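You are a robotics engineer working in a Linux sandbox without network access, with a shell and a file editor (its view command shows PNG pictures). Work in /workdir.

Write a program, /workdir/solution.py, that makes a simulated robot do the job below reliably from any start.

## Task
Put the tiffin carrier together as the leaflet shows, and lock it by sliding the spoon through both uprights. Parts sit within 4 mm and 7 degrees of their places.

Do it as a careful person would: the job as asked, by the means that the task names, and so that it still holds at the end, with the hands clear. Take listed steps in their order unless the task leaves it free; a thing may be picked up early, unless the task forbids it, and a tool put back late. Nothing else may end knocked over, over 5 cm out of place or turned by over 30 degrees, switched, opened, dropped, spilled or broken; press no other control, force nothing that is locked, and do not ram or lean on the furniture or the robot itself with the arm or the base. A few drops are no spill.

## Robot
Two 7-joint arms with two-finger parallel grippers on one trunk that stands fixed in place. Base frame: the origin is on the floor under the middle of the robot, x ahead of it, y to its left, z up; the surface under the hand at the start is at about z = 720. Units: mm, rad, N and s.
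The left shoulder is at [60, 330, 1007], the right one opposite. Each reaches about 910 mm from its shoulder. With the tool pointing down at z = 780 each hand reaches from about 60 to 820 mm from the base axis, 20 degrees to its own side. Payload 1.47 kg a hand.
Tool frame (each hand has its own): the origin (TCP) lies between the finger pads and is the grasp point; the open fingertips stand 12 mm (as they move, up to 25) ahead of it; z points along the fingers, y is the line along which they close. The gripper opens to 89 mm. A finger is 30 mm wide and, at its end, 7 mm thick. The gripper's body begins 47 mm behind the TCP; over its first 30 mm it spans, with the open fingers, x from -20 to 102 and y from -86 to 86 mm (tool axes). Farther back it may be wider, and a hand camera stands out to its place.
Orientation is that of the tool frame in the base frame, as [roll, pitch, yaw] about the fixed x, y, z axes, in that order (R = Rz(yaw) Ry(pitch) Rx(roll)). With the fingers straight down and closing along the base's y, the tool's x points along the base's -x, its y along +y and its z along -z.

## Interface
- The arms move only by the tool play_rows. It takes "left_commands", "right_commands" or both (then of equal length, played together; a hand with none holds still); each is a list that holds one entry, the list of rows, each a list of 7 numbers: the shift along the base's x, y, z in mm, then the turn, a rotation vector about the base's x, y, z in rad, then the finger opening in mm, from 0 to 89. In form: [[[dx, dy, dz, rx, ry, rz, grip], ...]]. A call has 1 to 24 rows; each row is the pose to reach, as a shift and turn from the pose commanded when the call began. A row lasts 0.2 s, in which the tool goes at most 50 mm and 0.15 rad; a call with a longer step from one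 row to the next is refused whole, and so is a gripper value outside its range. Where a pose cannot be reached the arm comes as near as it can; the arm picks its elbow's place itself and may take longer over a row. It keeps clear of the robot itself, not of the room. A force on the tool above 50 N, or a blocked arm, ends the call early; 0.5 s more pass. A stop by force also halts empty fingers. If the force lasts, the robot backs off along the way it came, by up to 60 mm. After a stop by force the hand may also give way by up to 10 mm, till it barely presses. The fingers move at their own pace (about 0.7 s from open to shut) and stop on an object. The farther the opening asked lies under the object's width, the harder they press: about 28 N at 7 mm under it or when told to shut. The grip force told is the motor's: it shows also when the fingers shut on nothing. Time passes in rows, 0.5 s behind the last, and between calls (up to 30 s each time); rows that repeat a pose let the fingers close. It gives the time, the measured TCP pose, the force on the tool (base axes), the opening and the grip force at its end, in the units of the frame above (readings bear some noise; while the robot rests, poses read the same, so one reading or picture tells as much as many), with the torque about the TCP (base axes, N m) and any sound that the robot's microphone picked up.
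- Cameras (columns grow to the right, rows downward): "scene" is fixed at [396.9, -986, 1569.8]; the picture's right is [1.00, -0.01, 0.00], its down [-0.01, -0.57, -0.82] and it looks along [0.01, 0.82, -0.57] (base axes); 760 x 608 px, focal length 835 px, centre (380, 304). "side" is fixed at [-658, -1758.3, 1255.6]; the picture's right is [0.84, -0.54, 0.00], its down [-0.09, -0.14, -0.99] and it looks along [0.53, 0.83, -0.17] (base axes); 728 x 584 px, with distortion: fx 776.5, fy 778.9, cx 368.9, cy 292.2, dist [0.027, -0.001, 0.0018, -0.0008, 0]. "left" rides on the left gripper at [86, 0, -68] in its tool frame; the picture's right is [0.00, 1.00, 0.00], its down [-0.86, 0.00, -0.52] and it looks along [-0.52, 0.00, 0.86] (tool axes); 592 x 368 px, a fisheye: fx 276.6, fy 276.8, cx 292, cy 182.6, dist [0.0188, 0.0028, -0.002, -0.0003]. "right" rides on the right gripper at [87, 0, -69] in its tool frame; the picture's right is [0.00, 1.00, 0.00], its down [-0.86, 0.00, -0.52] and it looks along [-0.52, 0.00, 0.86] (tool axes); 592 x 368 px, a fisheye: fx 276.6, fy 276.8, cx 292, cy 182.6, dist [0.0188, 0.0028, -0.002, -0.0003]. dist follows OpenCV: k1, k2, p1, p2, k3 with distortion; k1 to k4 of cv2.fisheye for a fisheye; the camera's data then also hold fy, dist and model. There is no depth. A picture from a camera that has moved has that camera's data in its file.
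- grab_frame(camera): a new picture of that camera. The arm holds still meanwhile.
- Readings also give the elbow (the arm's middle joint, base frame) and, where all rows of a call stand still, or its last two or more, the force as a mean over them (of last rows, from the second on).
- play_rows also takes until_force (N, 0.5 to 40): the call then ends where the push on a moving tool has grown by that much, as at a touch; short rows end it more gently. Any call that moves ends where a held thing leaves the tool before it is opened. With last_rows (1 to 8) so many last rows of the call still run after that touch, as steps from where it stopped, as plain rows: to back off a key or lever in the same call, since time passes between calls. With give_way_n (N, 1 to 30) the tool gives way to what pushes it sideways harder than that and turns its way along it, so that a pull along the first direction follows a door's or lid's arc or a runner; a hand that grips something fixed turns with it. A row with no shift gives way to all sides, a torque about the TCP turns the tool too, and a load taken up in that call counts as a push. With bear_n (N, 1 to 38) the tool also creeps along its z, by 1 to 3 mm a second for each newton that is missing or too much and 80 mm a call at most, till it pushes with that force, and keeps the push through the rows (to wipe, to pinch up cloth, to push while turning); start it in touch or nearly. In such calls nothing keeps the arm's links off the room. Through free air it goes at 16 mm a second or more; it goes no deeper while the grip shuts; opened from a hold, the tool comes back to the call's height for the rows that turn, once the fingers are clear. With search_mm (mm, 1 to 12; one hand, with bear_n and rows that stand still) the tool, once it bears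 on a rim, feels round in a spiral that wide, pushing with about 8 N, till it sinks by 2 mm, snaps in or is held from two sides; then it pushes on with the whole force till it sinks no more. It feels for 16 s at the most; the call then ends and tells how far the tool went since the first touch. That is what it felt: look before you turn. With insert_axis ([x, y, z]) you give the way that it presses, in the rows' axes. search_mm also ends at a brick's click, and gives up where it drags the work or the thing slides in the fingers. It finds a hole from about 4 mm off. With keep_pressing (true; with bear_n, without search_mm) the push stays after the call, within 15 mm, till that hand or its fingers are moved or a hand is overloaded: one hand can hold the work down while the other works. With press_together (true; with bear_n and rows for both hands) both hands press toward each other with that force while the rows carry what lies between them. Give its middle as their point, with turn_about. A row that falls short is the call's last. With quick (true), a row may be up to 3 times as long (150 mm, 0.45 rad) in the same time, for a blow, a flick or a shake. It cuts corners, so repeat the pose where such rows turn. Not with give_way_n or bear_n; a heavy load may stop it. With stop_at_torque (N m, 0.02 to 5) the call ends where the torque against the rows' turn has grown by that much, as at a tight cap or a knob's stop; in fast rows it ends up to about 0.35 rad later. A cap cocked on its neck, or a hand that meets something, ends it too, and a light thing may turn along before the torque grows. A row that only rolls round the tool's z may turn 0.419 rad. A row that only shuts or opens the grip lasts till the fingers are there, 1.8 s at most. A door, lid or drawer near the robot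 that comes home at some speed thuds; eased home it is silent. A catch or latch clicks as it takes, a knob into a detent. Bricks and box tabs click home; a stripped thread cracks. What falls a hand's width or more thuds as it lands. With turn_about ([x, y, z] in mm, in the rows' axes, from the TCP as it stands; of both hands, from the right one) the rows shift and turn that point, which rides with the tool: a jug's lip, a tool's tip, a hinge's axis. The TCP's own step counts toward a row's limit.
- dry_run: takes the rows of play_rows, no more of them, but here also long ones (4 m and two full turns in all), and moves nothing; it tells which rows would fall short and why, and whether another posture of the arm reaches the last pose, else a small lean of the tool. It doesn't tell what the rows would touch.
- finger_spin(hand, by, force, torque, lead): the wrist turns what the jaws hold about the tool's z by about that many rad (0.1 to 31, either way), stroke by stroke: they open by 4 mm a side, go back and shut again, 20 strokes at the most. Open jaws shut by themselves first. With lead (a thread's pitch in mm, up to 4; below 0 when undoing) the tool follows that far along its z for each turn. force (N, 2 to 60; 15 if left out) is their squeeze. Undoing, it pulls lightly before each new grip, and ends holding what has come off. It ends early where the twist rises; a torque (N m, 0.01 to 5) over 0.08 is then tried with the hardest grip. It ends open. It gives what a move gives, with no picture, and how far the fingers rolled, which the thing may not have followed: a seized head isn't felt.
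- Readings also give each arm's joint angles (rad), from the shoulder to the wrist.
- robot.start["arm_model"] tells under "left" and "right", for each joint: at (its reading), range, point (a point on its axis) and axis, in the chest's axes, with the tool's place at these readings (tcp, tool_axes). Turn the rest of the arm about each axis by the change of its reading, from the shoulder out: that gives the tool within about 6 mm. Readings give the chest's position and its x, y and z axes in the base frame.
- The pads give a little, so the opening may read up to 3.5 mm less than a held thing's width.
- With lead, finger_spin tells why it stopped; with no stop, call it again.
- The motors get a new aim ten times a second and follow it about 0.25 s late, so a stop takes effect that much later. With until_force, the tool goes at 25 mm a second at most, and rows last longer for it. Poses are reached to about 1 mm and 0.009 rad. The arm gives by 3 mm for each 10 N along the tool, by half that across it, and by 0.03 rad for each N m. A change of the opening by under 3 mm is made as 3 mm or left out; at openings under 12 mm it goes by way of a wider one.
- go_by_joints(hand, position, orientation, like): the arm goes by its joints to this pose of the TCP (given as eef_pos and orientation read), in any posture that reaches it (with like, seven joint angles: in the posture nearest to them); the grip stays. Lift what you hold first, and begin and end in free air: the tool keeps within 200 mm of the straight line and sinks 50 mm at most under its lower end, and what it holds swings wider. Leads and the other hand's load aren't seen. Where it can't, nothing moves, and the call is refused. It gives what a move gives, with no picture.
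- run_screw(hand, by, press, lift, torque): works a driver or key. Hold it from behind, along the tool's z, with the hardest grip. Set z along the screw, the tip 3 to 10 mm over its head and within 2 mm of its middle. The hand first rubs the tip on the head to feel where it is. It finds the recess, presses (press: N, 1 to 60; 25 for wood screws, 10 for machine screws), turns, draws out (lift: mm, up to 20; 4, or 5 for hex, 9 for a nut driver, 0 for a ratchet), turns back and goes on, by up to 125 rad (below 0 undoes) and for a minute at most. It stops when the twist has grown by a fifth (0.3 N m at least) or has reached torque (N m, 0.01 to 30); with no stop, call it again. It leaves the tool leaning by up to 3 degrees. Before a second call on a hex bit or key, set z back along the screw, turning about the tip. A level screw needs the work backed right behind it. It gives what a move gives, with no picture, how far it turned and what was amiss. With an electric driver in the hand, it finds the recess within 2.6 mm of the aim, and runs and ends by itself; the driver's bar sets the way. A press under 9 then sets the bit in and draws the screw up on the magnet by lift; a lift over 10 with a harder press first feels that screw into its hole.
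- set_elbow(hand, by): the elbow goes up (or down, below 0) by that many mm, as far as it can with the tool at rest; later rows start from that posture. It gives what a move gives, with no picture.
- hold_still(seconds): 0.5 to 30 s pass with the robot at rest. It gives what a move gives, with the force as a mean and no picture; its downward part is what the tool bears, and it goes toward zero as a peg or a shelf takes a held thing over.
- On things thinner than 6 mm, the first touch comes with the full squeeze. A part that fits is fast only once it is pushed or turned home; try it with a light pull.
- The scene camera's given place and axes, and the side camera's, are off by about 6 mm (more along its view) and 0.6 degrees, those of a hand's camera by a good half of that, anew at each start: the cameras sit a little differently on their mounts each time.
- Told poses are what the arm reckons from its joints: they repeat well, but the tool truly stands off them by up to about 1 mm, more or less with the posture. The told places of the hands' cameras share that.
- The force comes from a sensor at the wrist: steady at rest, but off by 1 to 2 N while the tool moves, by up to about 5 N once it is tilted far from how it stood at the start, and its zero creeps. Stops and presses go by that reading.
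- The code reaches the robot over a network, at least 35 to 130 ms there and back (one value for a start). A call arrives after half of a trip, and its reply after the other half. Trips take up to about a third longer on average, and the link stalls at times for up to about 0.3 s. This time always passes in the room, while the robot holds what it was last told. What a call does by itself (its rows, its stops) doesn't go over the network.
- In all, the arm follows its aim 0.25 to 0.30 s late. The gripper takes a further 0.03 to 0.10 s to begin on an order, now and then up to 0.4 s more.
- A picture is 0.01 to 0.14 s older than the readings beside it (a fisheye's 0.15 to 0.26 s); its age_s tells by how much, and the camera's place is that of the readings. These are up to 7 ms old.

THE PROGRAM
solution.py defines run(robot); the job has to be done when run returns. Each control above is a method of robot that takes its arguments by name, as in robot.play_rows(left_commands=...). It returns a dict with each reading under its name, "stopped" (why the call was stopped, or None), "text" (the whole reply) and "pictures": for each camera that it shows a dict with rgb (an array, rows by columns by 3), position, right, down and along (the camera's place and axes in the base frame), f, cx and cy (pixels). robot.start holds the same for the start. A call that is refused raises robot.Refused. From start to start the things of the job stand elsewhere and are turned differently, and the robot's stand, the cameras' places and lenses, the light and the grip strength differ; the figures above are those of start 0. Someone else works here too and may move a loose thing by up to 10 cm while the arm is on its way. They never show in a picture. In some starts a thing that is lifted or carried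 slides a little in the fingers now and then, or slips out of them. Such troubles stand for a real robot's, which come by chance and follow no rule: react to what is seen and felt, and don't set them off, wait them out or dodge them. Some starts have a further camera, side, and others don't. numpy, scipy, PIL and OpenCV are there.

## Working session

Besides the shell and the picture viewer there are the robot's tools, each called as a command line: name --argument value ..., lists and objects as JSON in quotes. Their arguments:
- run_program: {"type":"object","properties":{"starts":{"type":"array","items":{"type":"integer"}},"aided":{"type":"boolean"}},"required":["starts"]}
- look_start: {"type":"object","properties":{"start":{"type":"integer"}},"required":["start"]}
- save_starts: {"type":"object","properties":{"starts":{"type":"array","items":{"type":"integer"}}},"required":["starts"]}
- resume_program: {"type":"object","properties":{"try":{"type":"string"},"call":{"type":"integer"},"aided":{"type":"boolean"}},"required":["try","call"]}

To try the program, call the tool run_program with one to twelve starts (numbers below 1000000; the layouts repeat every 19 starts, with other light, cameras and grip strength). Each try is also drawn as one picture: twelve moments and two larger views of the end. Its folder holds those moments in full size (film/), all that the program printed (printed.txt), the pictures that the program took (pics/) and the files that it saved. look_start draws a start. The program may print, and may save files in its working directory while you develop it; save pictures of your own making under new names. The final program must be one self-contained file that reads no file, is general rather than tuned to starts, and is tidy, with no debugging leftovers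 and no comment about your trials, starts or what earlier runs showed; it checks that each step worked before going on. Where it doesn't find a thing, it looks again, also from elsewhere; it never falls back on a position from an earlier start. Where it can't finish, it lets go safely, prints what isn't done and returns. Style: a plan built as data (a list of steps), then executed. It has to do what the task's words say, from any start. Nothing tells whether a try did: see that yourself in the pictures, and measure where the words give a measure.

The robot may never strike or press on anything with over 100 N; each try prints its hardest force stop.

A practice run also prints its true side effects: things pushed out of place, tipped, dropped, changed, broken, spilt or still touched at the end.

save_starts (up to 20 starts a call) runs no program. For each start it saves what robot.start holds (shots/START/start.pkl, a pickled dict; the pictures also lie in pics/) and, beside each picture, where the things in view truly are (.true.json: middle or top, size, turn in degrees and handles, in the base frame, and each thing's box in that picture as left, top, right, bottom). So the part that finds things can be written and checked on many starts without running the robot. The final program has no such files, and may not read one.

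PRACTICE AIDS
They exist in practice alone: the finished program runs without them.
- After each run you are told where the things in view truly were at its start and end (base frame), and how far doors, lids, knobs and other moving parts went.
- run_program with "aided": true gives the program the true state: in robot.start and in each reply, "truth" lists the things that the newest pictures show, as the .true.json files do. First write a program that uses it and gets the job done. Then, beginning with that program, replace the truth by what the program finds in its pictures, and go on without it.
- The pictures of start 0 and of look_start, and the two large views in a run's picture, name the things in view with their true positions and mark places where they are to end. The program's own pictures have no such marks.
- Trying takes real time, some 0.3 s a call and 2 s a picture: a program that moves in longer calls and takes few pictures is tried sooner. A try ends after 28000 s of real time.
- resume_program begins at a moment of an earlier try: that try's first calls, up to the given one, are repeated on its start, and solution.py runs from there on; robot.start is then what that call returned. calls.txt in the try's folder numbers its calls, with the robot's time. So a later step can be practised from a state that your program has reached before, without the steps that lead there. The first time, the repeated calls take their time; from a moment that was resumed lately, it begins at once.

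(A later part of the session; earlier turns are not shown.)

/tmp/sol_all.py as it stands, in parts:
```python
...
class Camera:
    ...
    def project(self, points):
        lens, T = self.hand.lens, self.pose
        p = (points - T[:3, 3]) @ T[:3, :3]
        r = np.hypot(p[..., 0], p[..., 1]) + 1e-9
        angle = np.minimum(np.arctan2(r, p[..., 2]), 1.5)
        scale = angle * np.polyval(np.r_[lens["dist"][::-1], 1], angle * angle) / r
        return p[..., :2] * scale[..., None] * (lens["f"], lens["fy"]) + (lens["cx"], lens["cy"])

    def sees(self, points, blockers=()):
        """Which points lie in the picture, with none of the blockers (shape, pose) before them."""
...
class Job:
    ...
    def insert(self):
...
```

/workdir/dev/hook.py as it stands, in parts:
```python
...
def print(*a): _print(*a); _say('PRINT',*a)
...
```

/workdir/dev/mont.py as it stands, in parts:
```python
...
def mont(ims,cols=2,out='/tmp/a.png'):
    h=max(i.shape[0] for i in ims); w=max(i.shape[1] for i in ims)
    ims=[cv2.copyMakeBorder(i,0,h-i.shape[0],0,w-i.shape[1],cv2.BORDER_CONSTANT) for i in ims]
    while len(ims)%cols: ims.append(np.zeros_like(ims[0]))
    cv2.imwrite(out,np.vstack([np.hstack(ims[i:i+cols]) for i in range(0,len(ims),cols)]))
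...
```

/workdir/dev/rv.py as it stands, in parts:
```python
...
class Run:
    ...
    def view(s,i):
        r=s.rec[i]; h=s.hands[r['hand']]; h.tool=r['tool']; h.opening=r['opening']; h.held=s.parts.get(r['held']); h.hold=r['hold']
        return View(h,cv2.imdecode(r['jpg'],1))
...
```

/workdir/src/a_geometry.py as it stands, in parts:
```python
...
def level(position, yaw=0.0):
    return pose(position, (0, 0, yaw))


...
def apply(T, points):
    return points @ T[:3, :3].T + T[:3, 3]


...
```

```bash
cd /workdir; sed -n '/STEP spoon/,$p' runs/014_start103/log.txt | cut -c1-250
```

```text
211 486s ######## STEP spoon
212 486s === grasp spoon left [77.3 0.0 6.0] [-0.15 -0.00 -0.99] [0.99 -0.00 -0.15] twin 0
213 492s    TRUE spoon at [530.0 351.0 744.0 -90.0 0.0] [741.0, 747.0] tool [530 275 1014] w 47.1
216 502s spot spoon [61] True 1:0.77[0.78 0.72]121 1:0.35[0.40 0.28]121 0:0.77[0.78 0.73]121 last 0.77[0.78 0.73]121 [530.2 351.4 745.6] -90.0 err [0.2 0.4 -0.0] yaw -0.0 tilt 0.0/0
219 508s spot spoon [62] True  last 0.76[0.77 0.70]81 [530.3 351.6 745.6] -90.0 err [0.3 0.6 0.0] yaw -0.0 tilt 0.0/0
222 512s    TRUE spoon in tool [-74.5 0.0 18.8 0.1 0.0] [766.0, 772.0] tool [530 274 776] w 27.6
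223 512s hold [63] spoon kept 0.75[0.74 0.70]72 slid 0.76[0.75 0.70]72 NEW [-75.1 0.1 16.9] [-0.2 -8.4 0.0] w 27.6 err [-0.1 0.3 0.4] yaw -0.1 tilt 0.3/0
225 521s play_rows  ['the left upper arm leant on something, up to 17 N'] [351.9 309.8 1016.0] F [17.60 -0.90 0.70] w 27.2
225 521s    TRUE spoon in tool [-66.4 -13.9 18.2 -11.0 2.0] [1001.0, 1012.0] tool [352 310 1016] w 27.2
226 521s hold [64] spoon kept 0.11[0.10 0.06]70 slid 0.53[0.43 0.60]78 NEW [-67.2 2.4 17.1] [6.4 -9.8 2.0] w 27.2 err [0.2 -16.1 -0.3] yaw 12.5 tilt 6.5/2
227 524s play_rows  ['the left upper arm leant on something, up to 17 N'] [343.8 -10.2 1013.0] F [1.00 0.30 0.10] w 27.2
228 524s hold [65] spoon kept 0.22[0.11 0.54]79 slid 0.26[0.14 0.72]87  [-67.2 2.4 17.1] [6.4 -9.8 2.0] w 27.2 err [-1.0 -15.7 0.8] yaw 12.2 tilt 6.8/3
228 524s spot carrier [65] True 1:0.51[0.57 0.45]634 0:0.51[0.57 0.45]634 last 0.51[0.57 0.45]634 [281.6 150.2 720.0] 2.9 err [-0.4 0.2 0.0] yaw -0.1 tilt 0.0/0
228 524s spot carrier [64, 65] True  last 0.47[0.52 0.43]1230 [281.7 149.6 720.0] 2.9 err [-0.3 -0.4 0.0] yaw -0.1 tilt 0.0/0
228 524s align 0.38[0.19 0.42]196 [281.7 150.0] 3.1 err [-0.3 -0.0 0.0] yaw 0.1 tilt 0.0/0
229 539s    TRUE spoon in tool [-64.8 -12.9 19.3 -9.4 5.0] [995.0, 1011.0] tool [532 165 1012] w 27.2
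233 550s    TRUE spoon in tool [-67.3 -291.3 195.9 49.8 5.0] [886.0, 902.0] tool [297 -108 1035] w 88.7
234 552s    TRUE spoon in tool [-80.4 -183.6 219.1 76.1 5.0] [886.0, 902.0] tool [298 -29 1030] w 88.7
235 552s watcher [297.4 -29.3 1030.0] -85 0.56[0.65 0.49]672 [0.5 -0.3 0.4 -0.0 -0.0 -0.0]
237 552s hold [67, 68] spoon kept 0.39[0.32 0.45]177 slid 0.48[0.45 0.47]165 NEW [-63.4 1.1 12.8] [0.3 -10.0 -0.3] w 27.2 err [3.2 -13.3 6.2] yaw 10.2 tilt 6.0/5
237 552s check [67, 68] 0.54[0.60 0.48]765 [-0.0 -0.0]
237 552s align 0.34[0.14 0.45]249 [281.6 150.0] 3.0 err [-0.4 -0.0 0.0] yaw 0.0 tilt 0.0/0
238 559s    TRUE spoon in tool [-64.3 -13.4 19.6 -10.3 2.0] [887.0, 897.0] tool [528 164 900] w 27.2
239 560s hold_still  [] [528.4 164.5 900.2] F [1.30 0.30 0.00] w 27.2
241 565s hold_still  [] [509.6 163.8 899.9] F [1.50 0.30 0.00] w 27.2
243 565s hold [69, 70] spoon kept 0.42[0.34 0.50]169 slid 0.48[0.46 0.46]169 NEW [-66.5 1.5 11.4] [2.2 -7.1 0.2] w 27.2 err [0.2 -14.6 6.5] yaw 10.4 tilt 3.6/2
243 565s check [69, 70] 0.55[0.60 0.50]780 [0.1 0.0]
243 565s align 0.35[0.19 0.47]280 [281.6 150.0] 3.1 err [-0.4 0.0 0.0] yaw 0.1 tilt 0.0/0
244 569s    TRUE spoon in tool [-65.1 -13.1 19.8 -9.6 4.0] [880.0, 899.0] tool [512 164 901] w 27.2
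245 570s hold_still  [] [511.6 163.6 900.9] F [1.00 0.50 0.10] w 27.2
247 574s hold_still  [] [499.4 163.4 901.1] F [1.30 0.40 0.00] w 27.2
249 574s hold [71, 72] spoon kept 0.46[0.45 0.44]166 slid 0.48[0.46 0.46]164 NEW [-66.2 0.2 11.9] [1.5 -7.7 -0.9] w 27.2 err [0.4 -13.2 7.0] yaw 8.9 tilt 0.7/4
249 574s check [71, 72] 0.55[0.59 0.51]768 [0.1 -0.1]
254 584s hold [73, 74] spoon kept 0.38[0.35 0.38]163 slid 0.38[0.37 0.35]164 NEW [-66.8 0.1 12.2] [1.2 -7.3 -0.9] w 27.2 err [0.3 -12.6 6.5] yaw 9.0 tilt 0.7/3
254 584s check_carrier raised ['0.27[0.38 0.21]978']
254 584s PRINT Setback: the carrier has moved.
258 600s    TRUE spoon in tool [593.7 -231.4 -5.0 -59.6 3.0] [994.0, 1011.0] tool [300 -442 1055] w 88.7
259 602s    TRUE spoon in tool [709.7 44.7 56.8 -86.2 4.0] [994.0, 1011.0] tool [300 -520 1060] w 88.7
260 602s hold [75] spoon kept 0.26[0.15 0.43]75 slid 0.31[0.18 0.56]78  [-66.8 0.1 12.2] [1.2 -7.3 -0.9] w 27.2 err [-0.6 -12.2 6.0] yaw 9.0 tilt 0.3/4
261 604s    TRUE spoon in tool [-65.4 -12.2 19.3 -9.8 4.0] [994.0, 1011.0] tool [532 165 1014] w 27.2
263 608s hold [76] spoon kept 0.30[0.22 0.36]76 slid 0.33[0.21 0.55]84  [-66.8 0.1 12.2] [1.2 -7.3 -0.9] w 27.2 err [0.2 -12.2 6.1] yaw 8.2 tilt 0.2/4
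265 612s hold [77] spoon kept 0.32[0.20 0.50]75 slid 0.34[0.19 0.75]85  [-66.8 0.1 12.2] [1.2 -7.3 -0.9] w 27.2 err [0.1 -11.9 6.6] yaw 9.1 tilt 0.0/4
265 612s spot carrier [77] True 1:0.41[0.44 0.38]628 0:0.36[0.46 0.29]635 last 0.36[0.46 0.29]635 [285.7 144.4 720.0] -3.8 err [0.7 -0.6 0.0] yaw -0.8 tilt 0.0/0
265 612s spot carrier [76, 77] True  last 0.43[0.48 0.39]1256 [284.3 144.7 720.0] -2.6 err [-0.7 -0.3 0.0] yaw 0.4 tilt 0.0/0
265 612s align 0.38[0.21 0.45]215 [284.7 144.9] -2.8 err [-0.3 -0.1 0.0] yaw 0.2 tilt 0.0/0
270 638s    TRUE spoon in tool [-58.9 -321.1 192.7 46.6 4.0] [881.0, 900.0] tool [273 -141 1037] w 88.7
271 641s    TRUE spoon in tool [-89.1 -181.5 230.4 85.6 4.0] [881.0, 899.0] tool [265 -34 1030] w 88.7
272 641s watcher [264.5 -33.9 1030.0] -96 0.52[0.61 0.45]672 [-0.5 1.6 -0.9 -0.0 -0.0 -0.0]
274 641s hold [79, 80] spoon kept 0.50[0.52 0.44]161 slid 0.51[0.53 0.45]162 NEW [-66.9 -1.4 13.2] [0.3 -8.0 -2.1] w 27.2 err [-1.7 -10.8 5.7] yaw 7.0 tilt 0.9/4
274 641s check [79, 80] 0.52[0.59 0.45]760 [0.1 -0.0]
274 641s align 0.37[0.18 0.46]240 [284.8 145.1] -3.0 err [-0.2 0.1 0.0] yaw 0.0 tilt 0.0/0
275 645s    TRUE spoon in tool [-64.7 -11.7 19.6 -8.9 4.0] [882.0, 899.0] tool [536 133 901] w 27.2
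276 646s hold_still  [] [535.6 133.1 901.4] F [1.00 0.30 -0.20] w 27.2
278 651s hold_still  [] [516.4 134.2 902.0] F [1.00 0.50 -0.30] w 27.2
280 651s hold [81, 82] spoon kept 0.45[0.46 0.41]166 slid 0.47[0.44 0.47]174 NEW [-64.5 -3.3 14.7] [-0.2 -10.2 -3.6] w 27.2 err [0.7 -8.4 3.8] yaw 5.4 tilt 2.3/4
280 651s check [81, 82] 0.50[0.56 0.44]769 [-0.1 -0.0]
280 651s align 0.37[0.20 0.45]274 [284.8 145.2] -3.1 err [-0.2 0.2 0.0] yaw -0.1 tilt 0.0/0
282 656s hold_still  [] [514.2 133.3 901.2] F [0.90 0.30 -0.10] w 27.2
284 660s hold_still  [] [501.2 134.0 901.5] F [0.90 0.30 -0.30] w 27.2
286 660s hold [83, 84] spoon kept 0.48[0.47 0.46]163 slid 0.47[0.48 0.44]162 NEW [-65.6 -3.3 13.9] [-0.7 -9.0 -3.6] w 27.2 err [0.3 -8.8 4.6] yaw 5.6 tilt 1.1/3
286 660s check [83, 84] 0.50[0.58 0.44]795 [-0.1 -0.0]
291 670s hold [85, 86] spoon kept 0.45[0.40 0.47]163 slid 0.45[0.40 0.48]169 NEW [-65.3 -2.8 14.0] [-0.2 -9.2 -3.2] w 27.2 err [0.6 -9.1 4.3] yaw 6.2 tilt 0.7/4
291 670s check_carrier raised ['0.14[0.20 0.10]989']
291 670s PRINT Setback: the carrier has moved.
295 686s    TRUE spoon in tool [499.2 -304.6 -19.6 -50.0 4.0] [998.0, 1011.0] tool [292 -412 1053] w 88.7
296 689s    TRUE spoon in tool [681.8 52.0 53.7 -89.2 4.0] [998.0, 1012.0] tool [300 -520 1060] w 88.7
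297 689s hold [87] spoon kept 0.34[0.23 0.46]78 slid 0.37[0.24 0.62]85  [-65.3 -2.8 14.0] [-0.2 -9.2 -3.2] w 27.2 err [0.4 -8.2 4.0] yaw 6.2 tilt 0.8/4
298 691s    TRUE spoon in tool [-64.7 -11.0 19.6 -9.6 4.0] [998.0, 1012.0] tool [534 132 1014] w 27.2
300 695s hold [88] spoon kept 0.22[0.11 0.52]78 slid 0.37[0.22 0.75]85  [-65.3 -2.8 14.0] [-0.2 -9.2 -3.2] w 27.2 err [0.8 -9.4 3.8] yaw 5.9 tilt 0.4/3
301 699s play_rows  ['the left upper arm leant on something, up to 4 N'] [338.2 306.0 1014.4] F [5.30 -1.30 0.00] w 26.4
301 699s    TRUE spoon in tool [-64.9 -5.4 19.7 -4.5 3.0] [999.0, 1012.0] tool [338 306 1014] w 26.4
302 699s hold [89] spoon kept 0.11[0.03 0.42]73 slid 0.56[0.60 0.47]85 NEW [-62.4 -5.0 19.3] [0.6 -13.4 -4.2] w 26.4 err [2.7 -0.4 -1.6] yaw 0.2 tilt 4.5/3
302 699s spot carrier [89] True 1:0.44[0.49 0.39]609 0:0.14[0.16 0.12]643 last 0.14[0.16 0.12]643 [263.5 137.0 720.0] -2.9 err [-0.5 -3.0 -0.0] yaw 1.1 tilt 0.0/0
302 699s spot carrier [88, 89] True  last 0.43[0.50 0.37]1210 [263.5 138.6 720.0] -4.1 err [-0.5 -1.4 0.0] yaw -0.1 tilt 0.0/0
302 699s PRINT Setback: the carrier is not where it was.
303 711s play_rows  ['the left upper arm leant on something, up to 4 N'] [338.2 306.0 1014.4] F [5.30 -0.90 0.00] w 26.4
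304 711s hold [90] spoon kept 0.57[0.61 0.49]84 slid 0.64[0.63 0.59]83  [-62.4 -5.0 19.3] [0.6 -13.4 -4.2] w 26.4 err [2.7 -0.4 -1.6] yaw 0.2 tilt 4.5/3
305 713s play_rows  ['the left upper arm leant on something, up to 4 N'] [338.2 306.1 1014.4] F [5.40 -1.40 -0.20] w 26.4
306 716s play_rows  ['the left upper arm leant on something, up to 5 N'] [336.2 298.1 1014.2] F [1.10 0.00 -0.20] w 26.4
306 716s    TRUE spoon in tool [-63.3 -4.7 24.5 -3.8 2.0] [1000.0, 1011.0] tool [336 298 1014] w 26.4
307 716s hold [91] spoon kept 0.44[0.44 0.39]87 slid 0.57[0.49 0.60]89 NEW [-62.2 -4.1 22.5] [1.9 -15.7 -3.2] w 26.4 err [1.6 -0.6 0.1] yaw 0.4 tilt 2.7/2
309 720s hold [92] spoon kept 0.74[0.66 0.78]89 slid 0.84[0.82 0.82]91 NEW [-63.6 -4.5 21.9] [2.7 -14.5 -3.3] w 26.4 err [0.6 -0.3 0.6] yaw 0.2 tilt 2.5/2
309 720s spot carrier [92] True 1:0.41[0.44 0.38]608 0:0.41[0.47 0.36]605 last 0.41[0.47 0.36]605 [263.9 139.2 720.0] -4.0 err [-0.1 -0.8 0.0] yaw -0.0 tilt 0.0/0
309 720s spot carrier [91, 92] True  last 0.43[0.47 0.39]1231 [264.2 139.0 720.0] -4.1 err [0.2 -1.0 0.0] yaw -0.1 tilt 0.0/0
309 720s align 0.42[0.30 0.47]233 [264.7 139.7] -4.6 err [0.7 -0.3 0.0] yaw -0.6 tilt 0.0/0
314 749s    TRUE spoon in tool [-49.4 -305.3 182.2 52.3 1.0] [892.0, 900.0] tool [257 -146 1037] w 88.7
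315 752s    TRUE spoon in tool [-78.6 -181.9 214.6 91.5 1.0] [892.0, 900.0] tool [245 -40 1030] w 88.7
316 752s watcher [244.5 -39.2 1030.0] -96 0.50[0.60 0.43]671 [-0.4 1.1 -0.4 -0.0 -0.0 0.0]
318 752s hold [94, 95] spoon kept 0.61[0.53 0.67]177 slid 0.63[0.57 0.65]176 NEW [-63.2 -4.2 22.5] [2.4 -15.1 -3.1] w 26.4 err [1.1 -0.4 0.2] yaw 0.4 tilt 0.7/1
318 752s check [94, 95] 0.50[0.59 0.44]820 [-0.3 0.3]
318 752s align 0.44[0.34 0.47]255 [264.8 140.0] -4.4 err [0.8 0.0 0.0] yaw -0.4 tilt 0.0/0
319 756s    TRUE spoon in tool [-63.1 -4.3 24.4 -3.2 0.0] [893.0, 899.0] tool [514 120 904] w 26.4
320 756s hold_still  [] [514.1 120.5 903.5] F [0.80 0.10 -0.20] w 26.4
322 761s hold_still  [] [495.1 121.8 903.2] F [0.80 0.10 -0.60] w 26.4
324 761s hold [96, 97] spoon kept 0.60[0.54 0.62]179 slid 0.60[0.54 0.63]178 NEW [-63.0 -4.1 22.7] [2.4 -15.2 -3.0] w 26.4 err [0.4 0.2 0.3] yaw 0.5 tilt 0.3/0
324 761s check [96, 97] 0.49[0.57 0.42]852 [0.4 -0.5]
324 761s align 0.46[0.39 0.48]352 [264.7 140.1] -4.4 err [0.7 0.1 0.0] yaw -0.4 tilt 0.0/0
325 765s hold_still  [] [495.1 121.8 903.2] F [0.80 0.00 -0.50] w 26.4
327 769s hold_still  [] [481.9 123.3 903.0] F [0.70 0.20 -0.30] w 26.4
329 769s hold [98, 99] spoon kept 0.61[0.51 0.70]176 slid 0.61[0.51 0.70]176 NEW [-63.0 -4.1 22.9] [2.6 -15.4 -3.0] w 26.4 err [1.2 -0.3 -0.0] yaw 0.5 tilt 0.4/0
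329 769s check [98, 99] 0.47[0.54 0.42]873 [0.4 -0.5]
333 777s hold [100, 101] spoon kept 0.58[0.52 0.60]177 slid 0.58[0.51 0.62]176 NEW [-63.5 -4.3 22.8] [2.6 -15.1 -3.1] w 26.4 err [-0.0 -0.1 0.7] yaw 0.3 tilt 0.2/0
333 777s check [100, 101] 0.48[0.53 0.44]1072 [0.3 -0.4]
335 781s hold_still  [] [375.0 131.1 903.6] F [0.50 -0.10 -0.40] w 26.4
337 785s hold_still  [] [363.4 132.2 903.4] F [0.60 0.00 -0.70] w 26.4
339 785s hold [102, 103] spoon kept 0.59[0.50 0.69]170 slid 0.60[0.50 0.69]169 NEW [-63.2 -4.2 22.9] [2.7 -15.3 -3.1] w 26.4 err [0.5 -0.2 0.4] yaw 0.3 tilt 0.1/0
339 785s check [102, 103] 0.47[0.52 0.43]1102 [0.1 -0.5]
340 788s hold_still  [] [363.4 132.2 903.4] F [0.50 -0.30 -0.70] w 26.4
342 791s hold_still  [] [354.5 132.5 903.1] F [1.10 -0.20 -0.60] w 26.4
344 791s hold [104, 105] spoon kept 0.61[0.53 0.66]166 slid 0.60[0.53 0.66]166 NEW [-63.1 -4.0 23.0] [2.4 -15.4 -2.9] w 26.4 err [0.6 -0.2 -0.0] yaw 0.5 tilt 0.1/0
344 791s check [104, 105] 0.49[0.54 0.44]1138 [0.1 -0.6]
345 795s let go [18.0 0.3 178.0] TRULY [-18.0 -0.3 177.6] yaw -1 tilt 0
346 796s    TRUE spoon at [282.0 141.0 894.0 -3.0 0.0] [891.0, 897.0] tool [349 133 904] w 46.0
354 814s spot carrier [106, 107] True  last 0.43[0.49 0.37]1225 [263.7 140.3 720.0] -2.5 err [-0.3 -0.8 0.0] yaw 0.5 tilt 0.0/0
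354 814s align 0.34[0.11 0.39]141 [264.3 140.4] -3.0 err [0.2 -0.6 0.0] yaw -0.0 tilt 0.0/0
354 814s spot spoon [106, 107] True  last 0.54[0.46 0.64]306 [283.3 139.9 897.1] -3.1 err [1.3 -1.1 1.5] yaw -0.1 tilt 0.1/0
354 814s home spoon True [1.20 1.57 0.00] TRULY [-18.0 -0.9 175.6] yaw 0 tilt 0
354 814s PRINT The spoon is in place.
356 820s cpu 191
```

```bash
cd /workdir; sed -n '/STEP handle/,/STEP spoon/p' runs/014_start111/log.txt | grep -v "align\|spot carrier" | cut -c1-230 | head -90
```

```text
201 461s ######## STEP handle
202 461s === grasp handle left [0.0 0.0 64.0] [0.00 -0.00 -1.00] [1.00 0.00 0.00] twin 0
203 466s    TRUE handle at [504.0 -159.0 756.0 0.0 0.0] [720.0, 793.0] tool [503 -159 1014] w 45.5
206 474s spot handle [59] True 1:0.68[0.77 0.59]329 1:0.18[0.13 0.24]403 0:0.68[0.77 0.59]329 last 0.68[0.77 0.59]329 [504.8 -158.9 720.0] 0.2 err [0.8 0.1 0.3] yaw 0.2 tilt 0.0/0
209 481s spot handle [60] True  last 0.67[0.71 0.63]369 [504.9 -158.8 720.0] 0.3 err [0.9 0.2 0.3] yaw 0.3 tilt 0.0/0
212 486s    TRUE handle in tool [-1.1 0.7 27.5 -0.1 0.0] [745.0, 819.0] tool [505 -158 810] w 15.7
213 486s hold [61] handle kept 0.59[0.59 0.57]240 slid 0.59[0.59 0.56]240 NEW [-0.4 0.7 64.2] [-0.6 0.0 0.1] w 15.7 err [0.7 0.5 -0.4] yaw 0.2 tilt 0.4/0
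214 488s play_rows stopped in row 6 (left hand): the held thing left the tool; the comman [] [505.2 -158.8 931.7] F [0.30 0.10 -0.30] w 0.0
214 488s    TRUE handle in tool [4.2 -60.5 196.8 -16.2 104.0] [707.0, 763.0] tool [505 -159 932] w 0.0
214 488s PRINT Setback: the handle has left the fingers.
215 489s    TRUE handle at [510.0 -98.0 735.0 -16.0 104.0] [707.0, 763.0] tool [505 -159 932] w 44.1
225 508s spot handle [62, 63, 64, 65] True 1:0.22[0.24 0.19]781 1:0.50[0.53 0.47]860 3:0.14[0.10 0.24]981 5:0.52[0.54 0.49]860 0:0.05[0.05 0.04]831 last 0.05[0.05 0.04]831 [500.2 -132.1 744.0] -16.4 err [0.1 -0.4 -0.0] yaw -0.4 ti
231 539s spot handle [66, 67] True 1:0.25[0.22 0.25]268 1:0.55[0.59 0.51]460 5:0.56[0.59 0.51]459 0:0.56[0.59 0.51]459 last 0.56[0.59 0.51]459 [500.0 -132.6 743.7] -16.8 err [0.1 -0.8 0.1] yaw -0.8 tilt 103.7/104
231 539s home handle False [-126.75 164.14 1.87] TRULY [142.3 -2.8 -21.3] yaw 31 tilt 104
232 539s === grasp handle right [70.0 -15.0 21.6] [0.00 1.00 0.00] [1.00 0.00 0.00] twin 0
236 555s spot handle [68] True 1:0.14[0.10 0.18]254 1:0.53[0.54 0.49]263 0:0.53[0.55 0.48]262 last 0.53[0.55 0.48]262 [500.0 -132.3 743.1] -16.4 err [-0.2 -0.6 -1.0] yaw -0.4 tilt 104.5/104
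238 559s play_rows stopped in row 3 (right hand): the force on the tool changed by as muc [] [573.6 -128.6 794.0] F [0.40 -0.20 -0.20] w 31.8
238 559s PRINT Setback: something is in the right hand's way.
248 576s spot handle [69, 70, 71, 72] True 1:0.26[0.31 0.21]785 1:0.54[0.59 0.50]905 3:0.21[0.14 0.34]307 5:0.54[0.59 0.50]915 0:0.55[0.59 0.50]913 last 0.55[0.59 0.50]913 [500.0 -132.9 744.1] -16.1 err [-0.3 -1.1 0.3] yaw -0.1 ti
252 609s spot handle [73, 74] True 1:0.30[0.24 0.37]275 1:0.53[0.56 0.49]461 0:0.55[0.58 0.51]460 last 0.55[0.58 0.51]460 [499.7 -132.4 742.5] -16.9 err [-0.2 -0.6 -0.9] yaw -0.9 tilt 103.4/104
252 609s home handle False [-128.00 163.27 1.86] TRULY [142.3 -2.8 -21.3] yaw 31 tilt 104
254 618s === grasp handle left [70.0 -15.0 21.6] [0.00 1.00 0.00] [1.00 0.00 0.00] twin 0
258 633s spot handle [75] True 1:0.14[0.13 0.14]258 1:0.56[0.55 0.54]247 0:0.45[0.48 0.40]260 last 0.45[0.48 0.40]260 [501.3 -131.1 744.0] -16.3 err [1.1 0.7 -0.0] yaw -0.3 tilt 104.5/104
260 638s play_rows stopped in row 6 (left hand): the force on the tool changed by as much [] [574.8 -126.7 780.9] F [-0.60 0.10 -1.20] w 31.8
260 638s PRINT Setback: something is in the left hand's way.
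270 657s spot handle [76, 77, 78, 79] True 1:0.24[0.24 0.24]758 1:0.53[0.56 0.49]901 3:0.15[0.10 0.27]997 5:0.53[0.57 0.49]907 0:0.53[0.57 0.50]912 last 0.53[0.57 0.50]912 [500.5 -131.6 743.3] -16.4 err [0.3 0.2 -0.6] yaw -0.4 til
276 698s spot handle [80, 81] True 1:0.30[0.23 0.38]275 1:0.52[0.58 0.46]460 5:0.56[0.60 0.50]456 0:0.53[0.60 0.46]459 last 0.53[0.60 0.46]459 [499.9 -132.7 743.0] -16.5 err [-0.3 -0.7 -0.2] yaw -0.5 tilt 103.0/104
276 698s home handle False [-127.47 164.54 1.86] TRULY [142.3 -2.8 -21.3] yaw 31 tilt 104
277 698s === grasp handle right [70.0 -15.0 21.6] [0.00 1.00 0.00] [1.00 0.00 0.00] twin 0
281 716s spot handle [82] True 1:0.15[0.26 0.09]235 1:0.56[0.59 0.50]265 0:0.56[0.58 0.51]270 last 0.56[0.58 0.51]270 [499.3 -131.8 742.4] -16.5 err [-0.9 0.0 -1.1] yaw -0.5 tilt 103.6/104
283 721s play_rows stopped in row 7 (right hand): the force on the tool changed by as muc [] [573.5 -127.7 776.3] F [0.40 -0.50 0.00] w 31.8
283 721s PRINT Setback: something is in the right hand's way.
293 739s spot handle [83, 84, 85, 86] True 1:0.23[0.26 0.20]785 1:0.54[0.56 0.50]906 3:0.19[0.14 0.29]304 5:0.54[0.57 0.51]904 0:0.54[0.57 0.51]912 last 0.54[0.57 0.51]912 [499.9 -132.6 743.4] -16.2 err [-0.3 -0.7 -0.5] yaw -0.2 t
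297 766s spot handle [87, 88] True 1:0.32[0.27 0.37]273 1:0.52[0.57 0.45]460 0:0.53[0.60 0.47]459 last 0.53[0.60 0.47]459 [499.8 -132.7 742.4] -16.4 err [-0.4 -0.7 -0.9] yaw -0.4 tilt 103.2/104
297 766s home handle False [-128.11 163.78 1.86] TRULY [142.3 -2.8 -21.3] yaw 31 tilt 104
299 775s === grasp handle left [70.0 -15.0 21.6] [0.00 1.00 0.00] [1.00 0.00 0.00] twin 0
303 790s spot handle [89] True 1:0.16[0.12 0.20]261 1:0.54[0.56 0.50]254 0:0.46[0.50 0.40]265 last 0.46[0.50 0.40]265 [501.0 -131.3 744.0] -16.4 err [0.9 0.4 -0.0] yaw -0.4 tilt 104.5/104
305 795s play_rows stopped in row 9 (left hand): the force on the tool changed by as much [] [575.1 -127.7 768.0] F [-0.40 -0.50 -0.60] w 31.8
305 795s PRINT Setback: something is in the left hand's way.
315 814s spot handle [90, 91, 92, 93] True 1:0.22[0.23 0.21]757 1:0.53[0.55 0.50]903 3:0.15[0.10 0.26]994 5:0.53[0.56 0.50]909 0:0.54[0.56 0.51]901 last 0.54[0.56 0.51]901 [500.6 -131.7 743.3] -16.4 err [0.4 0.1 -0.7] yaw -0.4 til
321 857s spot handle [94, 95] True 1:0.27[0.24 0.29]268 1:0.52[0.58 0.45]460 5:0.53[0.60 0.46]458 0:0.53[0.60 0.46]459 last 0.53[0.60 0.46]459 [500.0 -132.4 742.8] -16.7 err [0.0 -0.5 -0.5] yaw -0.7 tilt 103.3/104
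321 857s home handle False [-127.68 164.30 1.86] TRULY [142.3 -2.8 -21.3] yaw 31 tilt 104
322 857s === grasp handle right [70.0 -15.0 21.6] [0.00 1.00 0.00] [1.00 0.00 0.00] twin 0
326 874s spot handle [96] True 1:0.14[0.13 0.14]348 1:0.42[0.53 0.32]270 0:0.52[0.58 0.45]263 last 0.52[0.58 0.45]263 [498.6 -131.7 741.9] -16.6 err [-1.6 0.3 -1.5] yaw -0.6 tilt 103.4/104
328 879s play_rows stopped in row 9 (right hand): the force on the tool changed by as muc [] [573.0 -128.6 767.8] F [0.10 0.00 -0.30] w 31.8
328 879s PRINT Setback: something is in the right hand's way.
338 897s spot handle [97, 98, 99, 100] True 1:0.22[0.17 0.26]284 1:0.53[0.55 0.49]906 3:0.20[0.14 0.30]299 5:0.53[0.56 0.50]906 0:0.52[0.56 0.49]914 last 0.52[0.56 0.49]914 [499.7 -132.6 743.4] -16.2 err [-0.6 -0.7 -0.3] yaw -0.2 
342 923s spot handle [101, 102] True 1:0.31[0.26 0.36]274 1:0.54[0.57 0.50]459 0:0.55[0.59 0.50]458 last 0.55[0.59 0.50]458 [499.7 -132.1 742.6] -16.8 err [-0.3 -0.2 -0.6] yaw -0.8 tilt 103.2/104
342 923s home handle False [-127.84 163.44 1.86] TRULY [142.3 -2.8 -21.3] yaw 31 tilt 104
344 933s === grasp handle left [70.0 -15.0 21.6] [0.00 1.00 0.00] [1.00 0.00 0.00] twin 0
348 948s spot handle [103] True 1:0.18[0.24 0.12]275 1:0.54[0.55 0.51]251 0:0.50[0.54 0.45]250 last 0.50[0.54 0.45]250 [501.1 -131.5 744.0] -16.3 err [1.0 0.3 -0.0] yaw -0.3 tilt 104.5/104
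351 954s spot handle [104] True  last 0.40[0.53 0.30]191 [500.2 -132.4 745.0] -15.5 err [-0.6 -0.9 -0.5] yaw 0.5 tilt 106.9/104
353 957s    TRUE handle at [511.0 -98.0 736.0 -16.0 106.0] [706.0, 767.0] tool [575 -127 754] w 3.8
354 959s    TRUE handle in tool [-70.0 -16.0 13.9 -0.3 107.0] [730.0, 791.0] tool [574 -127 778] w 3.8
355 959s hold [105] handle kept 0.22[0.35 0.12]53 slid 0.29[0.49 0.17]51 NEW [-71.2 21.0 14.3] [-92.4 -1.3 -2.3] w 3.8 err [-1.1 -1.0 -1.6] yaw 0.5 tilt 109.4/107
355 959s === put down False [500.2 -132.4 745.0]
357 959s dry right hand would fall short: row 1, 2 (row 1: the arm would meet the other arm; short by 217.0 mm and 0.244 rad; no clear posture reaches the last pose from here)
360 966s    TRUE handle in tool [-69.8 -15.6 18.3 -0.5 77.0] [1016.0, 1078.0] tool [465 -156 1060] w 3.8
361 970s    TRUE handle in tool [-69.6 -14.5 19.1 -3.1 43.0] [1071.0, 1155.0] tool [341 -191 1114] w 3.8
362 975s    TRUE handle in tool [-0.9 3.0 118.5 179.0 43.0] [1071.0, 1155.0] tool [455 -244 1199] w 88.5
362 975s === meet True ('left', '[341 -191 1114]', 'z', '[0.40 -0.61 -0.68]', 'x', '[-0.85 -0.53 -0.02]') ('right', '[455 -244 1199]', 'z', '[-0.35 0.61 -0.71]', 'x', '[0.87 0.50 0.00]')
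364 975s hold [106, 107] handle kept 0.32[0.31 0.31]368 slid 0.59[0.59 0.57]347 NEW [-70.0 21.5 17.8] [-93.9 -3.1 -3.5] w 3.8 err [0.6 -0.8 -0.6] yaw 0.0 tilt 46.6/43
365 979s    TRUE handle in tool [-0.0 -1.0 72.9 179.7 43.0] [1071.0, 1155.0] tool [440 -220 1162] w 44.1
367 979s hold [108, 109] handle kept 0.51[0.45 0.57]398 slid 0.51[0.45 0.57]402 NEW [-69.6 21.6 17.8] [-93.4 -3.3 -3.6] w 3.8 err [0.2 -0.7 -0.5] yaw -0.1 tilt 46.2/43
368 984s    TRUE handle in tool [-0.1 -0.6 27.7 -179.9 43.0] [1071.0, 1155.0] tool [423 -192 1132] w 44.1
370 986s    TRUE handle in tool [-69.0 -14.8 21.0 -2.9 43.0] [1069.0, 1154.0] tool [341 -191 1114] w 31.8
371 989s    TRUE handle in tool [-69.0 -15.3 90.8 -2.9 43.0] [1069.0, 1154.0] tool [313 -148 1161] w 31.8
372 994s    TRUE handle in tool [745.0 12.7 -52.4 -70.7 43.0] [1069.0, 1154.0] tool [300 560 1060] w 31.8
373 994s hold [110] handle kept 0.50[0.45 0.52]243 slid 0.65[0.57 0.72]240 NEW [-0.0 3.2 63.4] [-3.0 -0.3 -0.2] w 15.7 err [0.3 0.3 0.4] yaw -0.6 tilt 43.2/43
373 994s === handed over True right err [0.3 0.3 0.4] yaw -0.6 tilt 43.2/43
374 996s    TRUE handle in tool [-0.4 1.2 27.1 -179.9 43.0] [1069.0, 1154.0] tool [423 -192 1132] w 15.0
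375 996s hold [111] handle kept 0.66[0.59 0.72]236 slid 0.66[0.59 0.71]236  [-0.0 3.2 63.4] [-3.0 -0.3 -0.2] w 15.0 err [0.2 0.0 -0.1] yaw -0.4 tilt 43.0/43
377 1004s    TRUE handle in tool [-0.3 2.1 26.7 179.8 5.0] [964.0, 1041.0] tool [344 -145 1030] w 15.0
378 1006s    TRUE handle in tool [0.4 2.3 27.3 -179.4 1.0] [951.0, 1025.0] tool [332 -139 1015] w 15.0
379 1006s hold [112] handle kept 0.66[0.57 0.76]236 slid 0.67[0.58 0.77]238  [-0.0 3.2 63.4] [-3.0 -0.3 -0.2] w 15.0 err [-0.3 -1.0 0.3] yaw -0.8 tilt 0.3/1
380 1009s    TRUE handle in tool [0.4 4.4 29.2 -179.4 5.0] [948.0, 1024.0] tool [529 47 1015] w 15.0
381 1009s hold [113] handle kept 0.33[0.26 0.39]237 slid 0.47[0.43 0.50]234 NEW [-0.1 6.3 65.4] [-5.5 -0.2 -0.4] w 15.0 err [-0.8 -1.6 0.0] yaw -1.0 tilt 2.6/5
382 1019s    TRUE handle in tool [0.7 4.7 35.0 -179.4 3.0] [944.0, 1020.0] tool [414 7 1017] w 15.7
384 1021s hold [114] handle kept 0.36[0.27 0.51]240 slid 0.61[0.57 0.63]237 NEW [-0.5 9.5 71.7] [-8.6 -0.2 -0.1] w 15.7 err [0.1 -1.0 -1.2] yaw -0.7 tilt 3.2/3
384 1021s check [114] 0.55[0.61 0.47]191 [0.2 0.6]
385 1025s    TRUE handle in tool [0.9 4.8 35.3 179.6 0.0] [931.0, 1004.0] tool [415 9 1003] w 15.7
387 1027s hold [115] handle kept 0.63[0.59 0.66]237 slid 0.63[0.59 0.66]237  [-0.5 9.5 71.7] [-8.6 -0.2 -0.1] w 15.7 err [0.9 -1.2 -1.2] yaw 0.2 tilt 0.1/0
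387 1027s check [115] 0.55[0.67 0.45]232 [0.4 0.6]
388 1030s    TRUE handle in tool [0.8 4.2 35.5 -179.8 0.0] [902.0, 976.0] tool [415 8 975] w 15.7
389 1031s hold_still  [] [415.3 8.3 974.7] F [0.10 0.30 -0.20] w 15.7
391 1036s hold_still  [] [415.3 8.6 957.0] F [0.10 0.10 -0.40] w 15.7
392 1036s hold [116] handle kept 0.59[0.58 0.58]232 slid 0.60[0.58 0.59]232  [-0.5 9.5 71.7] [-8.6 -0.2 -0.1] w 15.7 err [0.9 -1.9 -1.1] yaw -0.2 tilt 0.1/0
392 1036s check [116] 0.57[0.65 0.49]246 [0.1 -0.1]
393 1038s hold_still  [] [415.3 8.6 957.0] F [0.10 0.30 -0.60] w 15.7
395 1042s hold_still  [] [415.3 9.0 949.6] F [0.30 0.40 -0.20] w 15.7
```

```bash
cd /workdir; python dev/rv.py 014_start103 -2 64 89; cp /tmp/a.png /tmp/b.png; cat > /tmp/t1.py <<'E'
import sys; sys.path.insert(0,'/workdir/dev')
from t_fall import *
R=Run('014_start111'); ims=[]
t=[t for r in R.rec for t in r['truth'] if t['name']=='leaflet'][0]; print(t)
T=level((*t['centre'][:2],720),np.radians(t['yaw']))
sc=[]
for i in range(len(R.rec)):
    v=R.view(i); u,s=np.meshgrid(np.linspace(-210,210,8),np.linspace(0,1,8))
    P=apply(T,np.stack([u,-96.5+193*s,265*s],-1).reshape(-1,3)); sc.append(v.sees(P,v.own+v.load).mean())
print(np.round(sc[:8],2)); ids=[int(np.argmax(sc[:6]))]+list(np.argsort(sc)[::-1][:7:2][:3]); print(ids)
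for i in ids:
    v=R.view(i); u,s=np.meshgrid(np.arange(-230,230,.5),np.arange(350,-20,-.5)); s=s/328
    P=apply(T,np.stack([u,-96.5+193*s,265*s],-1)); im=cv2.remap(v.rgb[:,:,::-1].copy(),v.project(P).astype(np.float32),None,cv2.INTER_CUBIC)
    for a in (-210,210): im[::4,int((a+230)*2)]=(0,0,255)
    for a in range(0,350,50): im[int((350-a)*2)-1,::6]=(0,0,255)
    ims.append(lab(im,i))
mont(ims,2)
E
python /tmp/t1.py
```

```text
{'name': 'leaflet', 'centre': [708.0, -286.0, 853.0], 'size': [420.0, 193.0, 265.0], 'yaw': -85.0, 'tilt': 0, 'foot_top_z': [720.0, 985.0]}
[0.   0.09 0.   0.66 0.69 0.64 0.02 0.  ]
[4, np.int64(137), np.int64(133), np.int64(131)]
```

View /tmp/b.png

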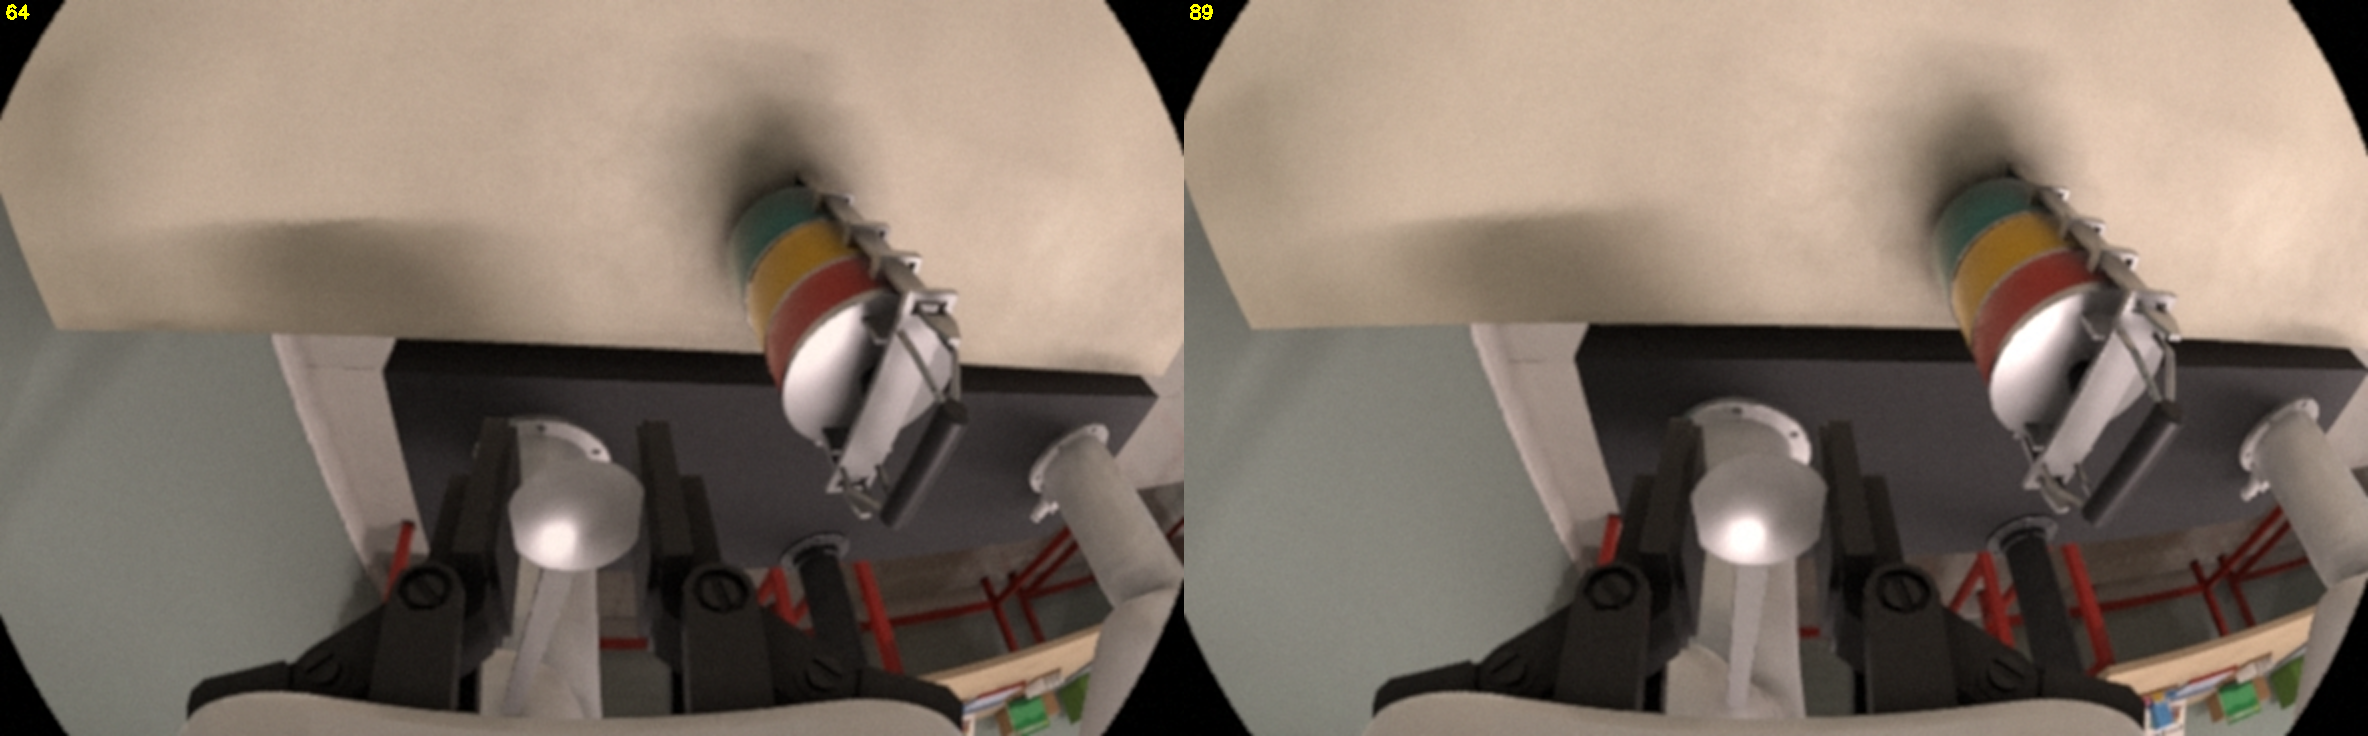

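View /tmp/a.png

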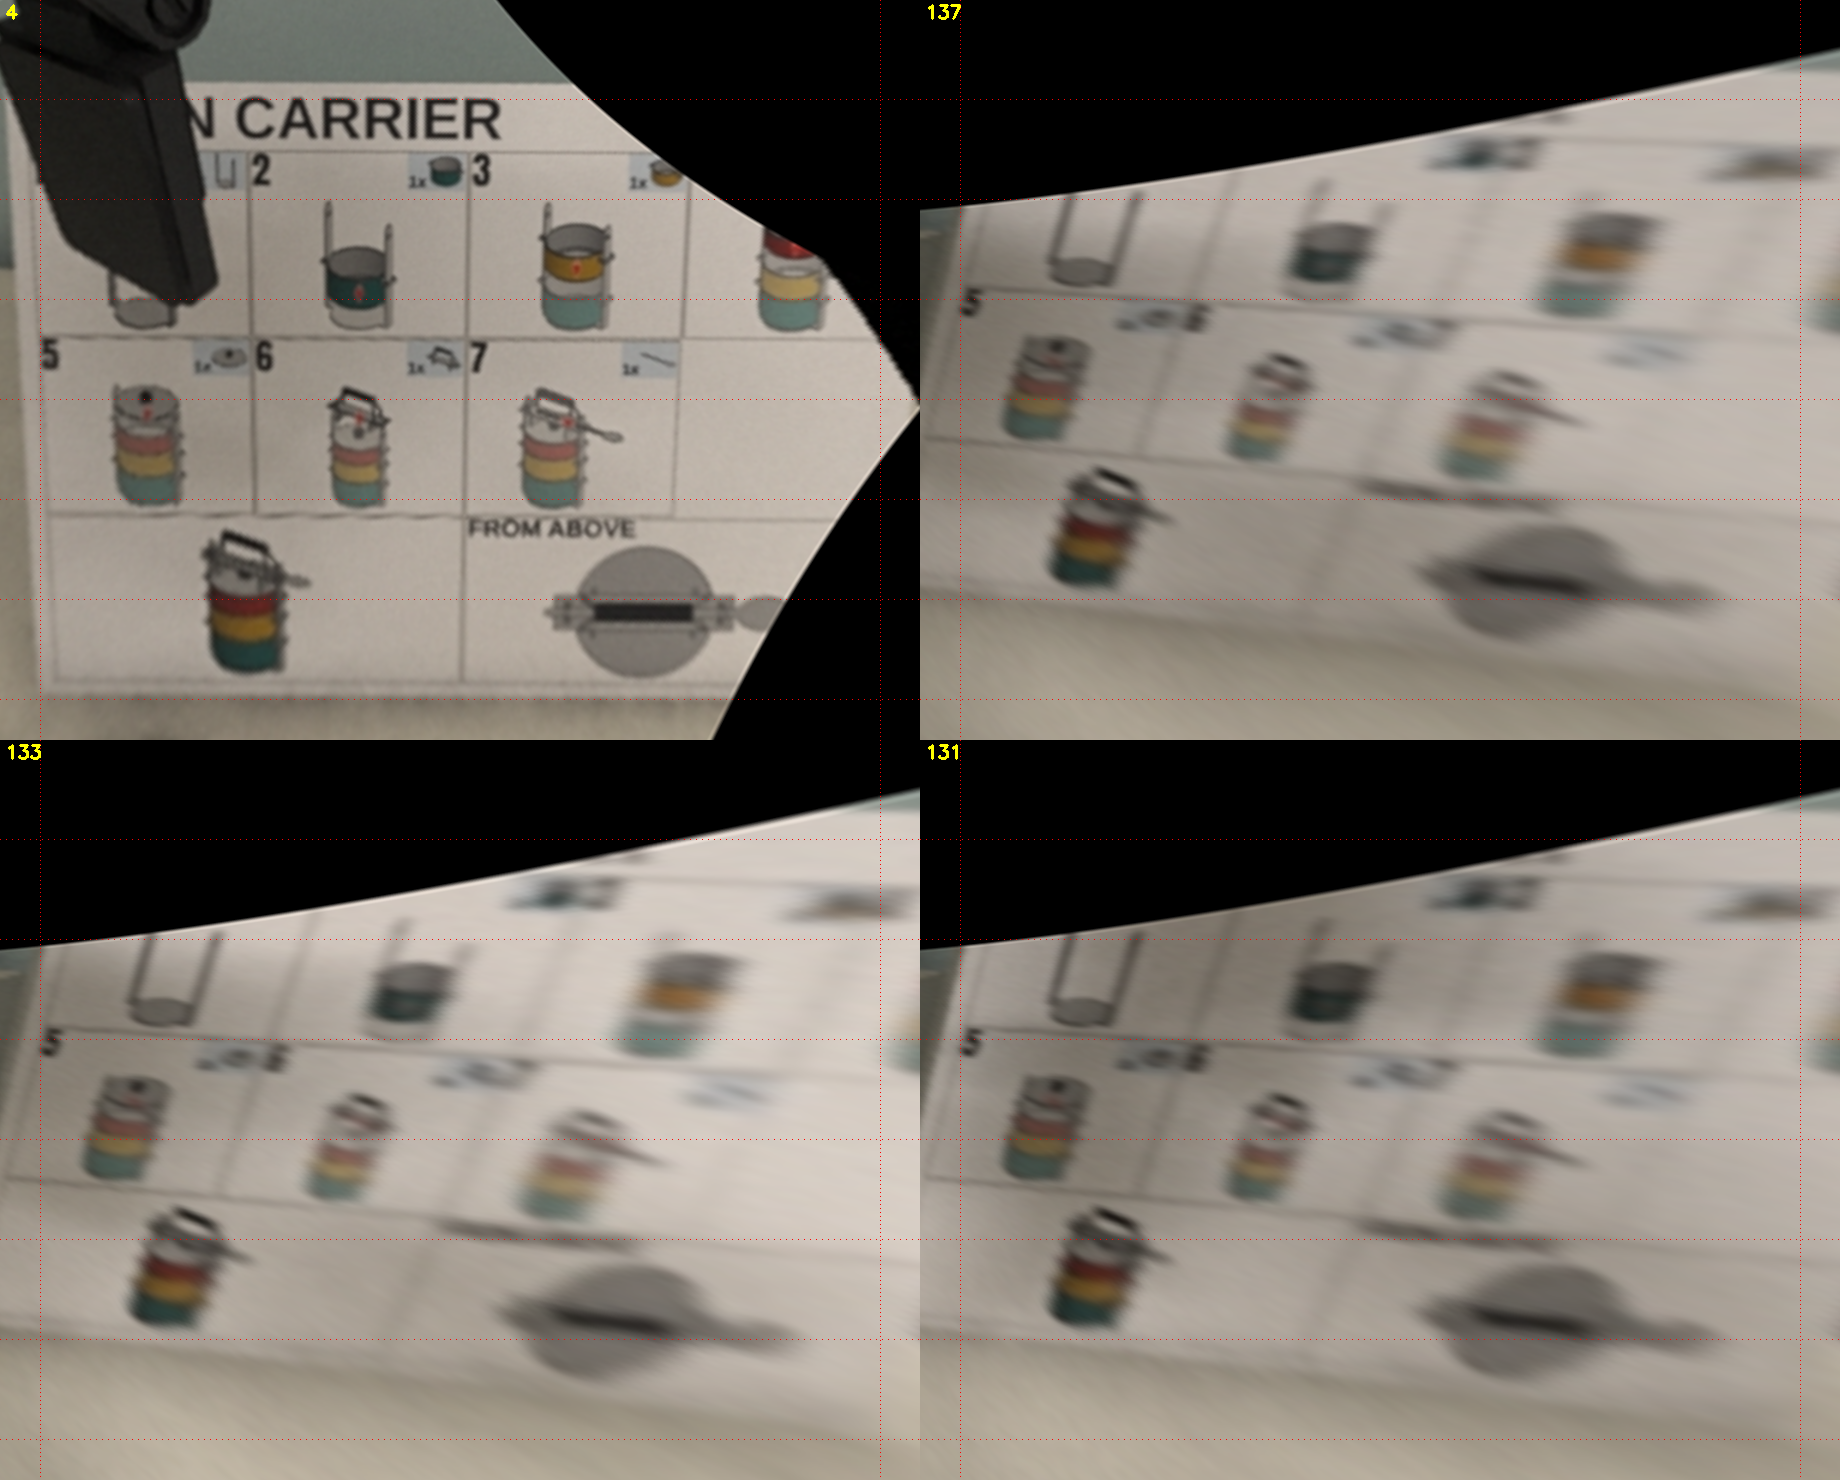

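```bash
cd /workdir; cat > /tmp/t1.py <<'E'
import sys; sys.path.insert(0,'/workdir/dev')
from t_fall import *
R=Run('014_start111'); ims=[]
t=[t for r in R.rec for t in r['truth'] if t['name']=='leaflet'][0]
T=level((*t['centre'][:2],720),np.radians(t['yaw']))
for i in (3,4,5,62,68,75,96,103,137):
    v=R.view(i); im=v.rgb[:,:,::-1].copy()
    P=apply(T,np.array([(u,-96.5,0) for u in np.arange(-210,211,10)]+[(k*210,-96.5+193*s,265*s) for k in (-1,1) for s in np.linspace(0,1,20)]))
    for u,w in v.project(P[v.sees(P)]): cv2.circle(im,(int(round(u)),int(round(w))),1,(0,0,255),-1)
    ims.append(lab(im,i))
mont(ims,3)
E
python /tmp/t1.py
```

```text
(no output)
```

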